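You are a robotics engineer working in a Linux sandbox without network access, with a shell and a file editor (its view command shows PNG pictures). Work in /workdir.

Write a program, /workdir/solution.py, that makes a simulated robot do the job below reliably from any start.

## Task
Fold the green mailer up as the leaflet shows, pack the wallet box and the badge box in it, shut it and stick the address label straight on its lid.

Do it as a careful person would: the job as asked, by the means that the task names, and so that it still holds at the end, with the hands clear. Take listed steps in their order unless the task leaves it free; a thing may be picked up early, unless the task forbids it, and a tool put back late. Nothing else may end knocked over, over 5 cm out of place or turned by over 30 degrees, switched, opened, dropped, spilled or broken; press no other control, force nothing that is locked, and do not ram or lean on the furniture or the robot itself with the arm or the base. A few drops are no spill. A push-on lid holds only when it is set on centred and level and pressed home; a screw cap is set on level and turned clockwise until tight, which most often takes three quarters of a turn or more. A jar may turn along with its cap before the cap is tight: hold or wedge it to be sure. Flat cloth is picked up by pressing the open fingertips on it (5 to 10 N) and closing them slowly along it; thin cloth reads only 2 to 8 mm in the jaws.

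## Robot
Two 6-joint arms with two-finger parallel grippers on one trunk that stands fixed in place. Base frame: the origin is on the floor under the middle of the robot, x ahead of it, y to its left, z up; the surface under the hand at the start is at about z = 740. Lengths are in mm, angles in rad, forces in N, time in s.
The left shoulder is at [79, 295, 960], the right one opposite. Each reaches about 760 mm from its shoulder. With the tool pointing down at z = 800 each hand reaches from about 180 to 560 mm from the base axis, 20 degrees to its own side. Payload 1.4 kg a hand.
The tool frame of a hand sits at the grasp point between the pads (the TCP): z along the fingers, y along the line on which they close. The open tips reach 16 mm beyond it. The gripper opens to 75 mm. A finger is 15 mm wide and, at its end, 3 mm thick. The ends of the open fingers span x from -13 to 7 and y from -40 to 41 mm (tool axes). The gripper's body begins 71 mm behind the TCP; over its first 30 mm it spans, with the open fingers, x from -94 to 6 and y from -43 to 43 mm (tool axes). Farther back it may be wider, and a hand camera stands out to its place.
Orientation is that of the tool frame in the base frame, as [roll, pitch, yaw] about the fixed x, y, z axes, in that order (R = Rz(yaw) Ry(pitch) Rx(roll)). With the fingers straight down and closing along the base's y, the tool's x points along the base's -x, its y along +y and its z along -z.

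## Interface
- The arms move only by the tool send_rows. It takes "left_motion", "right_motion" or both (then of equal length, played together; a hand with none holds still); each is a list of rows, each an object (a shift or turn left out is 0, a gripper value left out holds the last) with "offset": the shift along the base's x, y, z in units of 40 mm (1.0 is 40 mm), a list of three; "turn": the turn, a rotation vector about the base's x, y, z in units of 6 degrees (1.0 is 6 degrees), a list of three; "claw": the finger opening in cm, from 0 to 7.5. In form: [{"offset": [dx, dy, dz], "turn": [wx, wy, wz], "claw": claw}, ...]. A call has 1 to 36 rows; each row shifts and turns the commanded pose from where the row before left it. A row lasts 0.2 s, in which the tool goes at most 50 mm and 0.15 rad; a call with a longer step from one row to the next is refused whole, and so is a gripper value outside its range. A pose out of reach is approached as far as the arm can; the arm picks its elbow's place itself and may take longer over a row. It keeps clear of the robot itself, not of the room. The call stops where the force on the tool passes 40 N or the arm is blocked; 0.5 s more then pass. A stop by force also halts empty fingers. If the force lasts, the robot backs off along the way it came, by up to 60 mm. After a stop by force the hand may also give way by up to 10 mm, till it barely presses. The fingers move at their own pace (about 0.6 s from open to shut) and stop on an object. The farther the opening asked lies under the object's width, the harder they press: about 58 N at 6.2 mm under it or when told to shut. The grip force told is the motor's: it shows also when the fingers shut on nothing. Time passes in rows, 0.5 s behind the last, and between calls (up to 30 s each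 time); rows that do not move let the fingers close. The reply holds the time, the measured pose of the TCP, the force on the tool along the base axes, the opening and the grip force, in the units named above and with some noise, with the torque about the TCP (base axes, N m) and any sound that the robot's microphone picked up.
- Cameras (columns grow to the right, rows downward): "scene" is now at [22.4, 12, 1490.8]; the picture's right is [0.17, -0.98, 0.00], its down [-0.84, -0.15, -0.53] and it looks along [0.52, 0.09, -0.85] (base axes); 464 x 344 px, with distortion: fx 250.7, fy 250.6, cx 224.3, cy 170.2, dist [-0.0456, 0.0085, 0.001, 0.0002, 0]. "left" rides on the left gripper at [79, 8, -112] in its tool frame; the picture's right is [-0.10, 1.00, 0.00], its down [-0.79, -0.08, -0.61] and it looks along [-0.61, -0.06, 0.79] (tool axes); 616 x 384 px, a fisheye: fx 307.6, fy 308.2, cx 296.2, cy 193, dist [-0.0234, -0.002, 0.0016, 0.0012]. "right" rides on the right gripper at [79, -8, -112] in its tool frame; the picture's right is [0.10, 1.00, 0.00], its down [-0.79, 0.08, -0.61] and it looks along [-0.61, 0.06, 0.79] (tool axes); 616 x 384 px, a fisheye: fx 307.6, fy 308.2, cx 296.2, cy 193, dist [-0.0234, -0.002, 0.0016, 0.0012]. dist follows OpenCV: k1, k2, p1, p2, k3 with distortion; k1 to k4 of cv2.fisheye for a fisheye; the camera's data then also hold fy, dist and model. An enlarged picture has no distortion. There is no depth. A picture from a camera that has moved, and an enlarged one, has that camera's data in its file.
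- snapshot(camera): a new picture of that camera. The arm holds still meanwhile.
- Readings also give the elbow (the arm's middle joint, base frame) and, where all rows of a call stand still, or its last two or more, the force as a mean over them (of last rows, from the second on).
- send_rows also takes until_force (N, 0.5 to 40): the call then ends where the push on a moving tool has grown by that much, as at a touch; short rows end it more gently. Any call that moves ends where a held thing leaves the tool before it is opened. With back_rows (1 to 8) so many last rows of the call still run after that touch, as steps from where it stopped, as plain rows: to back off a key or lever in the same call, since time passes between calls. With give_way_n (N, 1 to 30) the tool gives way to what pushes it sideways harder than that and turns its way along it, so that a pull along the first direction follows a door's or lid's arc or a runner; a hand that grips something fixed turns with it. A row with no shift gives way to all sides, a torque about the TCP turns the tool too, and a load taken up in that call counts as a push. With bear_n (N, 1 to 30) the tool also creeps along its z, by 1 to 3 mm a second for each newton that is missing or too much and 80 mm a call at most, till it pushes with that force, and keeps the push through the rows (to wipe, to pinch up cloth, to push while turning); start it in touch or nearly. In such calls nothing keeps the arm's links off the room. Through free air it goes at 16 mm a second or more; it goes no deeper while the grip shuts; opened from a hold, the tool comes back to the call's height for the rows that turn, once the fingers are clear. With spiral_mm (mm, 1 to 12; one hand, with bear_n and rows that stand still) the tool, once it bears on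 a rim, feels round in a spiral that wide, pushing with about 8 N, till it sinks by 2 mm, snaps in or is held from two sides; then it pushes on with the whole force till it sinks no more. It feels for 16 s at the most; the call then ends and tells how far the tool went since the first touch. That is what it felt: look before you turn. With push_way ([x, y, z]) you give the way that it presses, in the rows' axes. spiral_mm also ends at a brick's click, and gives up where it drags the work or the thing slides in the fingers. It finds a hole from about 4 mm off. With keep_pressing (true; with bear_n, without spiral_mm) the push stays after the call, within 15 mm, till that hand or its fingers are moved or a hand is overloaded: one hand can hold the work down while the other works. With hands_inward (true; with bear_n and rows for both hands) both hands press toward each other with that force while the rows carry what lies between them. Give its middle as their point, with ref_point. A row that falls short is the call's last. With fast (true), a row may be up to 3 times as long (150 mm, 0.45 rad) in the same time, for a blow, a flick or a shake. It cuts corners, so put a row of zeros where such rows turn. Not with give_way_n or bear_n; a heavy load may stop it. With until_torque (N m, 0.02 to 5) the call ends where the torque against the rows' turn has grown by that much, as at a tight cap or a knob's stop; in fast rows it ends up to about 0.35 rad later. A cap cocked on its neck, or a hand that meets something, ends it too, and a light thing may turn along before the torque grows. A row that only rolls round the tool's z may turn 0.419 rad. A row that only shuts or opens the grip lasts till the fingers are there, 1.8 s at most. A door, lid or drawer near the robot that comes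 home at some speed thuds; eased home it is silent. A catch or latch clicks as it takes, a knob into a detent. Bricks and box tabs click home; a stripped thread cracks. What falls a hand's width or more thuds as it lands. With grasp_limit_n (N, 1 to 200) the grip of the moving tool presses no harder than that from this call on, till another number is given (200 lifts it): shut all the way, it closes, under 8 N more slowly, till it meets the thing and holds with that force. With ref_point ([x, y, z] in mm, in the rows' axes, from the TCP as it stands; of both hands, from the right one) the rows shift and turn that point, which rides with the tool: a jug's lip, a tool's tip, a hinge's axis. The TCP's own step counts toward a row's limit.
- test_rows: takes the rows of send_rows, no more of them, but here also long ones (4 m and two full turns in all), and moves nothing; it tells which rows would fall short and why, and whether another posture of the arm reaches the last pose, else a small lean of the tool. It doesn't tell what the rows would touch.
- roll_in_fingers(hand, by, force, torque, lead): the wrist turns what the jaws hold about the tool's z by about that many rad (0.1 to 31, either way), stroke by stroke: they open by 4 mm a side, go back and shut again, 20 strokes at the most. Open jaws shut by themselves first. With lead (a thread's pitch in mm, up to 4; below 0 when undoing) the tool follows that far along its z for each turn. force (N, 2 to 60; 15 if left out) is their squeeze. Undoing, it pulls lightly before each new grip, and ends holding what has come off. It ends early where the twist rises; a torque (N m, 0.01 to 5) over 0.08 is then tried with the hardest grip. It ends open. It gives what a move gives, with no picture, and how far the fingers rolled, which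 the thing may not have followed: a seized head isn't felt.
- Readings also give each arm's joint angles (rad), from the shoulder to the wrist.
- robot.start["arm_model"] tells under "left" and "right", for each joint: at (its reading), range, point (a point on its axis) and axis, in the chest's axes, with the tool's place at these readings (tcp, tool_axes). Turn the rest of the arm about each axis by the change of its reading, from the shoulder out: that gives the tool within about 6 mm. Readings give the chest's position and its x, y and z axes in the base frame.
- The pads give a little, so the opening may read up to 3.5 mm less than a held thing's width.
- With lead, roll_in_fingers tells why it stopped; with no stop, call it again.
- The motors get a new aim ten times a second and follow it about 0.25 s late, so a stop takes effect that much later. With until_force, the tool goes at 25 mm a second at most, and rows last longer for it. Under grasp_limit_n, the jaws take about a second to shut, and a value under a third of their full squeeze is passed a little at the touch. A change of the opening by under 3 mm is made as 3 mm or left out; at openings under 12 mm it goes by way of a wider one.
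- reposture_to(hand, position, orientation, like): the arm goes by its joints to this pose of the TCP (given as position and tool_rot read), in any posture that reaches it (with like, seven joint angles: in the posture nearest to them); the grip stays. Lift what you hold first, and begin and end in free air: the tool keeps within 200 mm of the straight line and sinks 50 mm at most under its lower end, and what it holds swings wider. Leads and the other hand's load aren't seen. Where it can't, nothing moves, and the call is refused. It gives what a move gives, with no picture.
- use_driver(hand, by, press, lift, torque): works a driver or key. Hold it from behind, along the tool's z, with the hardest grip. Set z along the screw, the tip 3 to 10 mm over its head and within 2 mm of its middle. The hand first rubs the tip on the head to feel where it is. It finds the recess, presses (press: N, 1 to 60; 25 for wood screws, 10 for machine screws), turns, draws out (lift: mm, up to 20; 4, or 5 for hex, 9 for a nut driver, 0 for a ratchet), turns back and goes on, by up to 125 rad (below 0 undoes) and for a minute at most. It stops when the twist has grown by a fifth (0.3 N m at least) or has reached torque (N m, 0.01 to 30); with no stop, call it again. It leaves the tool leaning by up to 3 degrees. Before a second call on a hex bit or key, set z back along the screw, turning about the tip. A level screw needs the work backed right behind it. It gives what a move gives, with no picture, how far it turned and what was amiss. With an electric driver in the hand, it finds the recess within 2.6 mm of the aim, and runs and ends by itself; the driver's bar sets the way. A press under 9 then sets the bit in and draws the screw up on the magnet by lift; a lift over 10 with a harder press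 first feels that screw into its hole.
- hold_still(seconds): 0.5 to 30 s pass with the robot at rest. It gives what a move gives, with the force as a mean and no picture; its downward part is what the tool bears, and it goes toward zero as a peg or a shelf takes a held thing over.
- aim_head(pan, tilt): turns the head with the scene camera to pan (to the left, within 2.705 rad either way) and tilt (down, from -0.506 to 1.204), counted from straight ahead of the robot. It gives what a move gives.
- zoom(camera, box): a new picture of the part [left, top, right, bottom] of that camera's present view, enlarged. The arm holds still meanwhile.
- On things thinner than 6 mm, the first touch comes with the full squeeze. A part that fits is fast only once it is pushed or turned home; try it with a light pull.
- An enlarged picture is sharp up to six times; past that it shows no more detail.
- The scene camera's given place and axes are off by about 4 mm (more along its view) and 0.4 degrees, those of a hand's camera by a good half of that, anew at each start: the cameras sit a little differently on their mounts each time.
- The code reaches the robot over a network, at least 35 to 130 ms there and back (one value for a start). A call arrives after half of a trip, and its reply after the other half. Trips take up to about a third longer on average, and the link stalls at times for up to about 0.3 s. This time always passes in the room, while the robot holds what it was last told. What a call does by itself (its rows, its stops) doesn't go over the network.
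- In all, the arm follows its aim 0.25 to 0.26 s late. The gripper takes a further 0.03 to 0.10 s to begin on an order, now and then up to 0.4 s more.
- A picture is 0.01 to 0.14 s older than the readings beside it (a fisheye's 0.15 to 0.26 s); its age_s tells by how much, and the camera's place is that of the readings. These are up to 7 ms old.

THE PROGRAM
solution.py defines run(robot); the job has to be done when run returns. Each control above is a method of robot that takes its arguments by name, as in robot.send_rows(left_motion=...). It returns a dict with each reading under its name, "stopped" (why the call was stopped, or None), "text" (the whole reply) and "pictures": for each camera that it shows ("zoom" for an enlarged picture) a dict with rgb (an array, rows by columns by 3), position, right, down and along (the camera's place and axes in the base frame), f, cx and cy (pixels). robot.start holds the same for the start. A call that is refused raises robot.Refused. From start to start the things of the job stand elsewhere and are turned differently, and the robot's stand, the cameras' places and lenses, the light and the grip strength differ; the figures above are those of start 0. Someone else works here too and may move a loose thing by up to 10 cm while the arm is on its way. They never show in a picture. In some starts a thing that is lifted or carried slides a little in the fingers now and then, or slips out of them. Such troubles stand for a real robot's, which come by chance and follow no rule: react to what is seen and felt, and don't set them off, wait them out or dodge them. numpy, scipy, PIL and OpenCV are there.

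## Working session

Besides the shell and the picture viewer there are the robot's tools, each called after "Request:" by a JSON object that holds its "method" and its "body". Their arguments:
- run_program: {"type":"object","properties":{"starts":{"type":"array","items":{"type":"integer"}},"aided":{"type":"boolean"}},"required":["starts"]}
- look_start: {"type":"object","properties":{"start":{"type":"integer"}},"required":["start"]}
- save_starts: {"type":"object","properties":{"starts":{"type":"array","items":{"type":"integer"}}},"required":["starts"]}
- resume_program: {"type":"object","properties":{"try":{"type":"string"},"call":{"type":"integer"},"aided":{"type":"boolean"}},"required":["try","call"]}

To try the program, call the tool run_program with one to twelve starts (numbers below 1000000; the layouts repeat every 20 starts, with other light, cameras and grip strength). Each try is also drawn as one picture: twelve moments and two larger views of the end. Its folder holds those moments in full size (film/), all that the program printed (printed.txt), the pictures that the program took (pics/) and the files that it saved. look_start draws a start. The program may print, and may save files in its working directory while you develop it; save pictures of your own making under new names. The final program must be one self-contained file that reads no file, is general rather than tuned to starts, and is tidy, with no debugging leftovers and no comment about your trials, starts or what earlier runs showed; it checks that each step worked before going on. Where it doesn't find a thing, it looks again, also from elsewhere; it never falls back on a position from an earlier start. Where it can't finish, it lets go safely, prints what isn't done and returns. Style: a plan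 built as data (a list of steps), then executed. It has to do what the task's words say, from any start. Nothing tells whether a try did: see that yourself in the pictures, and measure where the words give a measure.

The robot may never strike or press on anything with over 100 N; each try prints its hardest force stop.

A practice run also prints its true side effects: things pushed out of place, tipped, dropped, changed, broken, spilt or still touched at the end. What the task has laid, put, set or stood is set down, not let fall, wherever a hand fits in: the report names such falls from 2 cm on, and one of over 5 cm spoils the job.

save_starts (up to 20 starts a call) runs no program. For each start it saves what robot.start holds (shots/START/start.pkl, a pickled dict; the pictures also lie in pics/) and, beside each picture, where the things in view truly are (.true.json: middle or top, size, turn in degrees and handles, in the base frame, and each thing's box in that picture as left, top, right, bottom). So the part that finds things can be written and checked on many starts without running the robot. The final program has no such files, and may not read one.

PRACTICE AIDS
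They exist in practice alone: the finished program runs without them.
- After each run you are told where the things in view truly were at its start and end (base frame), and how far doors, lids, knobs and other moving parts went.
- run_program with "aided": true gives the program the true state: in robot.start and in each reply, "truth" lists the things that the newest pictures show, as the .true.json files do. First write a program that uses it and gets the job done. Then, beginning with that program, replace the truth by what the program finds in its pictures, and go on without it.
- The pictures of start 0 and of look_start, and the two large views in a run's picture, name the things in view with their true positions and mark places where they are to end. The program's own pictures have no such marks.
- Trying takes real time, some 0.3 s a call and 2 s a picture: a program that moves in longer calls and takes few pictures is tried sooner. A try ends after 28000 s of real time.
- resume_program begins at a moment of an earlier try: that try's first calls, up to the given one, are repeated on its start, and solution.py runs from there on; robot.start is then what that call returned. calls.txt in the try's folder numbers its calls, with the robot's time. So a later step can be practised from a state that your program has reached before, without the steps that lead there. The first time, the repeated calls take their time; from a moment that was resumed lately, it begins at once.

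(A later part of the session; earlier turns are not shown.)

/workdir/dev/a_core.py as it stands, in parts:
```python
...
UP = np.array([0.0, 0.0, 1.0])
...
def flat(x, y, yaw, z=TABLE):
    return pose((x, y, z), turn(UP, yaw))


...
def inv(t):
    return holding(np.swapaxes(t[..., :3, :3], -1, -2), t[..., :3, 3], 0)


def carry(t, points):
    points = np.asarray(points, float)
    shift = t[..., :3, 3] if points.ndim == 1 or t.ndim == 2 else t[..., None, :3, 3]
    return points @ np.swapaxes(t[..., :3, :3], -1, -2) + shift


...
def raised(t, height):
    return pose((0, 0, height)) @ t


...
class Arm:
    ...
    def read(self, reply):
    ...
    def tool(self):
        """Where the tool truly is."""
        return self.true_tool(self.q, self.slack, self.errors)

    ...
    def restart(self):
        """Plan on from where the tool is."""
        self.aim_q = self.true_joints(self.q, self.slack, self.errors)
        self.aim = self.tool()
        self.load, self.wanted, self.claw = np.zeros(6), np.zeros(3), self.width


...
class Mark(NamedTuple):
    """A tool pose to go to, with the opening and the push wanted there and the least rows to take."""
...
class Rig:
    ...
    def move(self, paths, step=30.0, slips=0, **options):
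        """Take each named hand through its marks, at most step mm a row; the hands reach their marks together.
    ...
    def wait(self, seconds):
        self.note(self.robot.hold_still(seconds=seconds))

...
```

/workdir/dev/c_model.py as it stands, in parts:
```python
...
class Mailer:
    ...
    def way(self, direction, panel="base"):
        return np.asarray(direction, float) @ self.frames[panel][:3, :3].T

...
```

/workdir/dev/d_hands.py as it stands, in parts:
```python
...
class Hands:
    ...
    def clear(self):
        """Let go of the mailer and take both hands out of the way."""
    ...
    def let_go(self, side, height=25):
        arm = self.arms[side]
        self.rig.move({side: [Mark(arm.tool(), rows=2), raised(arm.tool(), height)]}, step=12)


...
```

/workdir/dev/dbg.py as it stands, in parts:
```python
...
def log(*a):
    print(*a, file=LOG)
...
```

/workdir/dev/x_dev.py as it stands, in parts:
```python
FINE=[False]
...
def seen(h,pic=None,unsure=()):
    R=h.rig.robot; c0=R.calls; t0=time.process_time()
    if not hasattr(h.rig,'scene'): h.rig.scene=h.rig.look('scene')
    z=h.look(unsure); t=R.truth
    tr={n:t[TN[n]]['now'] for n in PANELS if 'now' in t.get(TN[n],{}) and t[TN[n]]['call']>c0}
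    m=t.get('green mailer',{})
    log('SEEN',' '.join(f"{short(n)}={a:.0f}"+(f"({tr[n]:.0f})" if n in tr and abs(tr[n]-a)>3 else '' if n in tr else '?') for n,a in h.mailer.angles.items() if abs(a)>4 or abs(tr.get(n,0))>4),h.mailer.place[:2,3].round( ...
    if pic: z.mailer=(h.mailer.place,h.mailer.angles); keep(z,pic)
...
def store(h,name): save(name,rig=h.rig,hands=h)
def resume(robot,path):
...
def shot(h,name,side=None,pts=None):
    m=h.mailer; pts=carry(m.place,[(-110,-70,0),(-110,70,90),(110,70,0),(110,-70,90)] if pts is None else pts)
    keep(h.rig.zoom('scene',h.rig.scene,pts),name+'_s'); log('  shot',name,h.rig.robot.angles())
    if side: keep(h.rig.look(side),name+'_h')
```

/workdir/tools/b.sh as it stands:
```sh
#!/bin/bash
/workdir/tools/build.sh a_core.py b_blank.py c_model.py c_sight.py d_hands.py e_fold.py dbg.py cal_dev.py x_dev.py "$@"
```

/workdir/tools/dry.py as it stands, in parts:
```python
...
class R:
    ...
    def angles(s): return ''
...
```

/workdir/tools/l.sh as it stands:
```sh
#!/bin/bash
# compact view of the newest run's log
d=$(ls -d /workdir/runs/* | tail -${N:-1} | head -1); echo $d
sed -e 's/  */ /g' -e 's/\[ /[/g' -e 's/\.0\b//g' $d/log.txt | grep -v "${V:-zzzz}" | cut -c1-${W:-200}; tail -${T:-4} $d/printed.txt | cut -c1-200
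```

```bash
cd /workdir && tail -16 runs/059_start14/calls.txt | cut -c1-250; cat > dev/e26.py <<'EOF'
exec_hook=None
def bw(h):
    t=h.rig.robot.truth; m=t['green mailer']; F=inv(flat(*m['centre'][:2],m['yaw'],740))
    c=carry(F,t['right lid wing']['centre']); return f"BW~{np.degrees(np.arctan2(c[2]-1.5,c[1]-51.5))+.8:.1f}"
def run(robot):
    h=resume(robot,'059_start14/pause'); rig=h.rig; rig.robot.calls=252; FINE[0]=True
    log(robot.start['text'][:1500])
    for a in h.arms.values(): a.command=None; a.read(robot.start); a.restart()
    L=h.arms['left']
    rig.move({'left':[Mark(L.tool(),40,rows=3),Mark(L.tool(),55,rows=3),raised(L.tool(),25),raised(L.tool(),60)]},step=8,slips=3)
    h.let_go('right'); FINE[0]=False; h.clear(); seen(h,'end',('left outer wall','left wall top','left inner wall')); store(h,'end')
EOF
tools/b.sh e26.py
```

```text
237 737.7 s send_rows
238 740.7 s send_rows
239 740.7 s snapshot
240 742.7 s send_rows
241 744.4 s send_rows
242 746.1 s send_rows
243 747.3 s send_rows
244 749.5 s send_rows
245 750.9 s send_rows
246 752.8 s send_rows
247 754.0 s send_rows
248 755.2 s send_rows
249 755.3 s zoom
250 755.4 s snapshot
251 756.6 s send_rows
252 758.0 s send_rows
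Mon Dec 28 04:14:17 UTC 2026
```

Request:
{"method": "resume_program", "body": {"try": "059_start14", "call": 252, "aided": true}}

```text
start 14: the program ran to its end; ended at 780 s after 9 calls; force stops 0; side effects: none; picture: runs/060_start14/film.png
truly, at the start (base frame, mm): green mailer middle [406.0, 57.0, 741.0], turned -88.0 degrees; wallet box middle [450.0, 349.0, 749.0], turned -94.0 degrees; green mailer inside top [410.0, 58.0, 743.0], turned -88.0 degrees; badge box middle [563.0, 351.0, 748.0], turned -160.0 degrees; address label middle [511.0, -311.0, 815.0], turned -75.0 degrees; green mailer right front ear middle [331.0, -48.0, 741.0], turned to -0.0 degrees (shut 90.0, open 0.0); green mailer front wall middle [326.0, 54.0, 741.0], turned to 0.0 degrees (shut 90.0, open 0.0); green mailer right outer wall middle [410.0, -56.0, 741.0], turned to -0.0 degrees (shut 90.0, open 0.0); green mailer right wall top middle [412.0, -88.0, 741.0], turned to -0.0 degrees (shut 90.0, open 0.0); green mailer right inner wall middle [413.0, -120.0, 741.0], turned to -0.0 degrees (shut 90.0, open 0.0); green mailer right back ear middle [490.0, -42.0, 741.0], turned to 0.0 degrees (shut 90.0, open 0.0); green mailer left front ear middle [323.0, 157.0, 741.0], turned to -0.0 degrees (shut 90.0, open 0.0); green mailer back wall middle [487.0, 60.0, 741.0], turned to -0.0 degrees (shut 90.0, open 0.0); green mailer left outer wall middle [402.0, 170.0, 741.0], turned to -0.0 degrees (shut 90.0, open 0.0); green mailer left wall top middle [401.0, 203.0, 741.0], turned to -0.0 degrees (shut 90.0, open 0.0); green mailer right lid wing middle [570.0, -30.0, 741.0], turned to 0.0 degrees (shut 90.0, open 0.0)
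truly, at the end (base frame, mm): green mailer middle [421.0, -96.0, 741.0], turned -103.0 degrees; wallet box middle [450.0, 349.0, 749.0], turned -94.0 degrees; green mailer inside top [425.0, -96.0, 743.0], turned -103.0 degrees; badge box middle [563.0, 351.0, 748.0], turned -160.0 degrees; address label middle [511.0, -311.0, 815.0], turned -75.0 degrees; green mailer right inner wall middle [380.0, -268.0, 742.0], turned to 0.5 degrees (shut 90.0, open 0.0); green mailer right wall top middle [387.0, -237.0, 742.0], turned to -0.1 degrees (shut 90.0, open 0.0); green mailer right front ear middle [365.0, -175.0, 772.0], turned to 61.4 degrees (shut 90.0, open 0.0); green mailer right outer wall middle [395.0, -205.0, 742.0], turned to 0.4 degrees (shut 90.0, open 0.0); green mailer right lid wing middle [469.0, -203.0, 849.0], turned to -0.4 degrees (shut 90.0, open 0.0); green mailer right back ear middle [436.0, -191.0, 773.0], turned to 64.5 degrees (shut 90.0, open 0.0); label feeder middle [550.0, -301.0, 777.0], turned -75.0 degrees; green mailer front wall middle [367.0, -83.0, 770.0], turned to 81.7 degrees (shut 90.0, open 0.0); green mailer lid middle [491.0, -112.0, 849.0], turned to -0.5 degrees (shut 90.0, open 0.0); green mailer tuck flap middle [505.0, -115.0, 923.0], turned to 0.1 degrees (shut 90.0, open 0.0); hanger bar middle [525.0, -696.0, 746.0], turned 180.0 degrees
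truly, parts that move: green mailer right front ear turns from 90 (shut) to 0 (open) degrees: -0 at the start, -0 to 77.8 on the way, 61.4 at the end; green mailer front wall turns from 90 (shut) to 0 (open) degrees: 0 at the start, 0 to 86.2 on the way, 81.7 at the end; green mailer right outer wall turns from 90 (shut) to 0 (open) degrees: -0 at the start, -0 to 6.1 on the way, 0.4 at the end; green mailer right wall top turns from 90 (shut) to 0 (open) degrees: -0 at the start, -0.5 to -0 on the way, -0.1 at the end; green mailer right inner wall turns from 90 (shut) to 0 (open) degrees: -0 at the start, -0 to 0.5 on the way, 0.5 at the end; green mailer right back ear turns from 90 (shut) to 0 (open) degrees: 0 at the start, 0 to 90.3 on the way, 64.5 at the end; green mailer left front ear turns from 90 (shut) to 0 (open) degrees: -0 at the start, -0 to 101.5 on the way, 80.9 at the end; green mailer back wall turns from 90 (shut) to 0 (open) degrees: -0 at the start, -0 to 92.5 on the way, 92.5 at the end
```

```bash
cd /workdir && W=400 tools/l.sh
```

```text
/workdir/runs/060_start14
clock: 758
left_position: [397.6, 82.9, 794.4]
left_tool_rot: [-3.131, 0.466, 3.112]
left_contact_force: [0, -0.1, 0.6]
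left_mean force: [0.41, -0.37, 0.51]
left_torque: [-0.03, -0.01, 0.03]
left_width: 24.4
left_finger_force: 0.2
left_joint angles: [0.616, 0.503, 0, 1.998, 0.239, 1.813, 0.536]
left_elbow: [180, 215.1, 1191.1]
right_position: [412.1, -69.1, 801.8]
right_tool_rot: [-3.119, -0.763, 1.464]
right_contact_force: [-3.2, -2.4, 17.4]
right_mean force: [-3.57, -2.6, 17.73]
right_torque: [-0.11, -0.12, -0.05]
right_width: 25.4
right_finger_force: 0.1
right_joint angles: [0.244, 0.663, 0, 2.1, 0.087, 0.855, 2.023]
right_elbow: [237.1, -256.1, 1168.1]
left joints allow a turn about the tool's z of: [2.618, -1.571]
chest position: [-0.4, 0, 960]
chest axes: [[1, 0, 0.0003], [0, 1, 0], [-0.0003, 0, 1]]
head pan, tilt: [0.101, 1]
253 run l -72,-17,42 m0,0,0 f0,0,0 w41 FW=86 LBE=89 LFE=89 LIW=39 LLW=0 LOW=90 LWT=93 M=[416,4,741]-91 RBE=90 RFE=77 ROW=0 t0
254 run l -71,-18,42 m0,1,0 f0,0,0 w55 LIW=35 LOW=89 LWT=89
255 run l -73,-22,65 m2,5,2 f0,0,1 w55 LIW=33 LWT=75 RWT=-0
256 run l -75,-21,98 m3,4,4 f0,0,1 w55 BW=91 LWT=73
257 let_g r 76,-3,46 m-9,1,26 f4,-2,7 w26 LBE=88 LFE=80 LLW=-0 LOW=51 LWT=58 M=[416,3,750]-91 RBE=85 RFE=74 ROW=6 t6
259 trave r 453,-127,156 m-35,22,64 f-12,-24,63 w0 FW=81 L=-0 M=[421,-96,741]-103 RBE=64 RFE=61 RIW=0 RLW=-0 ROW=0 t0
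SEEN FW=82 BW=78? F=5(0) LFE=79? LBE=74? LOW=41? LWT=42? LIW=30? RFE=84(61) RBE=73(64) [421. -101.] -104 [421, -96, 741] -103 11s
saved end at call 261
```

```bash
cd /workdir && cat > dev/e25.py <<'EOF'
def bw(h):
    t=h.rig.robot.truth; m=t['green mailer']; F=inv(flat(*m['centre'][:2],m['yaw'],740))
    c=carry(F,t['right lid wing']['centre']); return f"BW~{np.degrees(np.arctan2(c[2]-1.5,c[1]-51.5))+.8:.1f}"
def wm(way,path): return [Mark(way.tool(x,z,-t,w),w,-f*UP-i*way.out,3,True) for x,z,t,w,f,i in path]
def run(robot):
    h=resume(robot,'059_start14/pause'); rig=h.rig; way=h.way; way.__class__=Straddle; FINE[0]=True
    rig.move({'left':wm(way,[(-14,70,38,20,3,2),(-12.5,64,35,17,8,3),(-12.5,59,32,16.5,10,4)])},step=5,slips=3,grasp_limit_n=25)
    rig.wait(4)
    rig.move({'left':wm(way,[(-22,52,22,25,3,2),(-33,38,10,35,2,1),(-26,26,3,28,1,1),(-16,22,0,18,0,1),(-8.5,22,0,10,0,0),(-8.5,22,0,0,0,0),(-8.5,18,0,0,10,0)])},step=5,slips=3,grasp_limit_n=25)
    shot(h,'top','right'); log(bw(h),rig.robot.angles())
    L=h.arms['left']
    rig.move({'left':[Mark(L.tool(),rows=2),Mark(L.tool(),24,rows=3),Mark(L.tool(),50,rows=3)]},step=5)
EOF
tools/b.sh e25.py
```

```text
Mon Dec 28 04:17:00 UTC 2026
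```

Request:
{"method": "resume_program", "body": {"try": "059_start14", "call": 238, "aided": true}}

```text
start 14: the program ran to its end; ended at 769 s after 16 calls; force stops 0; side effects: order box right back ear is still touched; order box left inner is still touched; order box right front ear is still touched; picture: runs/061_start14/film.png
truly, at the start (base frame, mm): green mailer middle [406.0, 57.0, 741.0], turned -88.0 degrees; wallet box middle [450.0, 349.0, 749.0], turned -94.0 degrees; green mailer inside top [410.0, 58.0, 743.0], turned -88.0 degrees; badge box middle [563.0, 351.0, 748.0], turned -160.0 degrees; address label middle [511.0, -311.0, 815.0], turned -75.0 degrees; green mailer right front ear middle [331.0, -48.0, 741.0], turned to -0.0 degrees (shut 90.0, open 0.0); green mailer front wall middle [326.0, 54.0, 741.0], turned to 0.0 degrees (shut 90.0, open 0.0); green mailer right outer wall middle [410.0, -56.0, 741.0], turned to -0.0 degrees (shut 90.0, open 0.0); green mailer right wall top middle [412.0, -88.0, 741.0], turned to -0.0 degrees (shut 90.0, open 0.0); green mailer right inner wall middle [413.0, -120.0, 741.0], turned to -0.0 degrees (shut 90.0, open 0.0); green mailer right back ear middle [490.0, -42.0, 741.0], turned to 0.0 degrees (shut 90.0, open 0.0); green mailer left front ear middle [323.0, 157.0, 741.0], turned to -0.0 degrees (shut 90.0, open 0.0); green mailer back wall middle [487.0, 60.0, 741.0], turned to -0.0 degrees (shut 90.0, open 0.0); green mailer left outer wall middle [402.0, 170.0, 741.0], turned to -0.0 degrees (shut 90.0, open 0.0); green mailer left wall top middle [401.0, 203.0, 741.0], turned to -0.0 degrees (shut 90.0, open 0.0); green mailer right lid wing middle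 [570.0, -30.0, 741.0], turned to 0.0 degrees (shut 90.0, open 0.0)
truly, at the end (base frame, mm): green mailer middle [414.0, 5.0, 741.0], turned -92.0 degrees; wallet box middle [450.0, 349.0, 749.0], turned -94.0 degrees; green mailer inside top [418.0, 5.0, 743.0], turned -92.0 degrees; badge box middle [563.0, 351.0, 748.0], turned -160.0 degrees; address label middle [511.0, -311.0, 815.0], turned -75.0 degrees; green mailer left inner wall middle [416.0, 65.0, 781.0], turned to 62.5 degrees (shut 90.0, open 0.0); green mailer left wall top middle [417.0, 88.0, 801.0], turned to 77.0 degrees (shut 90.0, open 0.0); green mailer left front ear middle [385.0, 86.0, 772.0], turned to 88.9 degrees (shut 90.0, open 0.0); green mailer left outer wall middle [417.0, 90.0, 771.0], turned to 86.9 degrees (shut 90.0, open 0.0); green mailer right back ear middle [440.0, -77.0, 769.0], turned to 88.8 degrees (shut 90.0, open 0.0); green mailer right front ear middle [379.0, -79.0, 772.0], turned to 77.5 degrees (shut 90.0, open 0.0); green mailer left back ear middle [446.0, 84.0, 769.0], turned to 89.3 degrees (shut 90.0, open 0.0); green mailer right lid wing middle [461.0, -90.0, 851.0], turned to 0.0 degrees (shut 90.0, open 0.0); green mailer right outer wall middle [411.0, -108.0, 742.0], turned to 0.8 degrees (shut 90.0, open 0.0); green mailer front wall middle [360.0, 7.0, 771.0], turned to 84.1 degrees (shut 90.0, open 0.0); green mailer right wall top middle [409.0, -141.0, 742.0], turned to -0.5 degrees (shut 90.0, open 0.0)
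truly, parts that move: green mailer right front ear turns from 90 (shut) to 0 (open) degrees: -0 at the start, -0 to 77.6 on the way, 77.5 at the end; green mailer front wall turns from 90 (shut) to 0 (open) degrees: 0 at the start, 0 to 84.1 on the way, 84.1 at the end; green mailer right outer wall turns from 90 (shut) to 0 (open) degrees: -0 at the start, -0 to 1.4 on the way, 0.8 at the end; green mailer right wall top turns from 90 (shut) to 0 (open) degrees: -0 at the start, -0.5 to -0 on the way, -0.5 at the end; green mailer right inner wall turns from 90 (shut) to 0 (open) degrees: -0 at the start, -0 to 0.5 on the way, 0.5 at the end; green mailer right back ear turns from 90 (shut) to 0 (open) degrees: 0 at the start, 0 to 88.9 on the way, 88.8 at the end; green mailer left front ear turns from 90 (shut) to 0 (open) degrees: -0 at the start, -0 to 101.5 on the way, 88.9 at the end; green mailer back wall turns from 90 (shut) to 0 (open) degrees: -0 at the start, -0 to 68.2 on the way, 68.2 at the end
```

```bash
cd /workdir && tools/l.sh
```

```text
/workdir/runs/061_start14
239 run l -74,-13,66 m-3,3,0 f0,-1,0 w21 LBE=90 LFE=90 LIW=29 LLW=0 LOW=90 LWT=37 M=[414,5,741]-92 RBE=87 RFE=76 RWT=-0 t0
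240 run l -76,-13,63 m-1,3,-1 f3,1,-8 w18 LIW=32 LWT=45 RBE=88 RFE=77
241 run l -76,-13,55 m-1,3,2 f3,0,-10 w16 LIW=35 LWT=80
243 run l -72,-13,49 m-1,3,1 f1,1,-4 w23 LIW=33 LWT=91
244 run l -66,-12,37 m-1,2,0 f0,0,-2 w34 FW=84 LBE=89 LIW=39 LWT=92
245 run l -69,-11,31 m-2,1,-3 f0,1,-2 w26 LFE=89 LIW=57 LWT=93
246 run l -73,-11,29 m-3,1,-4 f0,1,-2 w20 LIW=69 LWT=92 ROW=1
247 run l -73,-10,29 m-6,0,-5 f0,1,-1 w18 LIW=77 LOW=89 LWT=86
248 run l -73,-11,29 m-1,1,-5 f0,1,-3 w18 LIW=79 LOW=90 LWT=84
249 run l -73,-10,29 m-1,0,-9 f0,4,-16 w18 
 shot top FW=84.1 LBE=89.8 LFE=89.8 LIW=79.8 LOW=90.3 LWT=84.5 RBE=88.6 RFE=77.4 ROW=1.4 RWT=-0.5 M=[414, 5, 741] -92 t0
BW~91.4 FW=84.1 LBE=89.8 LFE=89.8 LIW=79.8 LOW=90.3 LWT=84.5 RBE=88.6 RFE=77.4 ROW=1.4 RWT=-0.5 M=[414, 5, 741] -92 t0
252 run l -72,-11,29 m-1,1,0 f0,0,0 w17 LFE=90 LIW=82 LWT=82 M=[414,5,742]-92
253 run l -69,-10,31 m-4,0,-2 f0,0,0 w24 LFE=89 LIW=73 LOW=88 LWT=81 ROW=0
254 run l -69,-10,32 m-4,0,-2 f0,0,0 w50 LFE=88 LIW=62 LOW=86 LWT=77 M=[414,5,741]-92
```

```bash
cd /workdir && ls && ls dev tools && wc dev/*.py
```

```text
__pycache__
dev
pics
runs
shots
solution.py
start0
tools
dev:
a_core.py
a_core_v1.py
b_blank.py
c_model.py
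c_sight.py
cal_dev.py
d_hands.py
dbg.py
e1.py
e10.py
e11.py
e12.py
e13.py
e14.py
e15.py
e16.py
e17.py
e18.py
e19.py
e2.py
e20.py
e21.py
e22.py
e23.py
e24.py
e25.py
e26.py
e3.py
e4.py
e5.py
e6.py
e7.py
e8.py
e9.py
e_fold.py
kin0.py
lib0.py
x_dev.py
x_help.py

tools:
b.sh
build.sh
calfit.py
calgls.py
calmodel.py
dry.py
env.py
fric.py
geom.py
l.sh
mont.py
rect.py
t3.py
   447   2442  20401 dev/a_core.py
   378   1930  16223 dev/a_core_v1.py
   155    987   7657 dev/b_blank.py
   189   1277   9630 dev/c_model.py
   109    686   5580 dev/c_sight.py
    42     94   2356 dev/cal_dev.py
   157    939   8208 dev/d_hands.py
    51    314   2567 dev/dbg.py
    24     39   1163 dev/e1.py
    33    105   1894 dev/e10.py
    37     89   2423 dev/e11.py
    14     25    585 dev/e12.py
    40     85   2074 dev/e13.py
    29    108   1795 dev/e14.py
     7     20    372 dev/e15.py
     8     25    471 dev/e16.py
    25     96   2226 dev/e17.py
     9     18    449 dev/e18.py
    20     51   1247 dev/e19.py
    34     79   1876 dev/e2.py
    13     33    618 dev/e20.py
    17     48   1063 dev/e21.py
     8     34    465 dev/e22.py
     3     13    196 dev/e23.py
    25     75   1468 dev/e24.py
    12     33    950 dev/e25.py
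    11     39    727 dev/e26.py
    27     64   1181 dev/e3.py
    51    128   3141 dev/e4.py
    30     66   2025 dev/e5.py
    36     71   2134 dev/e6.py
    34     81   1934 dev/e7.py
    25     51   1475 dev/e8.py
    24     60   1540 dev/e9.py
   283   2031  15242 dev/e_fold.py
    29     80   1904 dev/kin0.py
    55    179   2930 dev/lib0.py
    63    244   3553 dev/x_dev.py
    27     90   1831 dev/x_help.py
  2581  12829 133574 total
```

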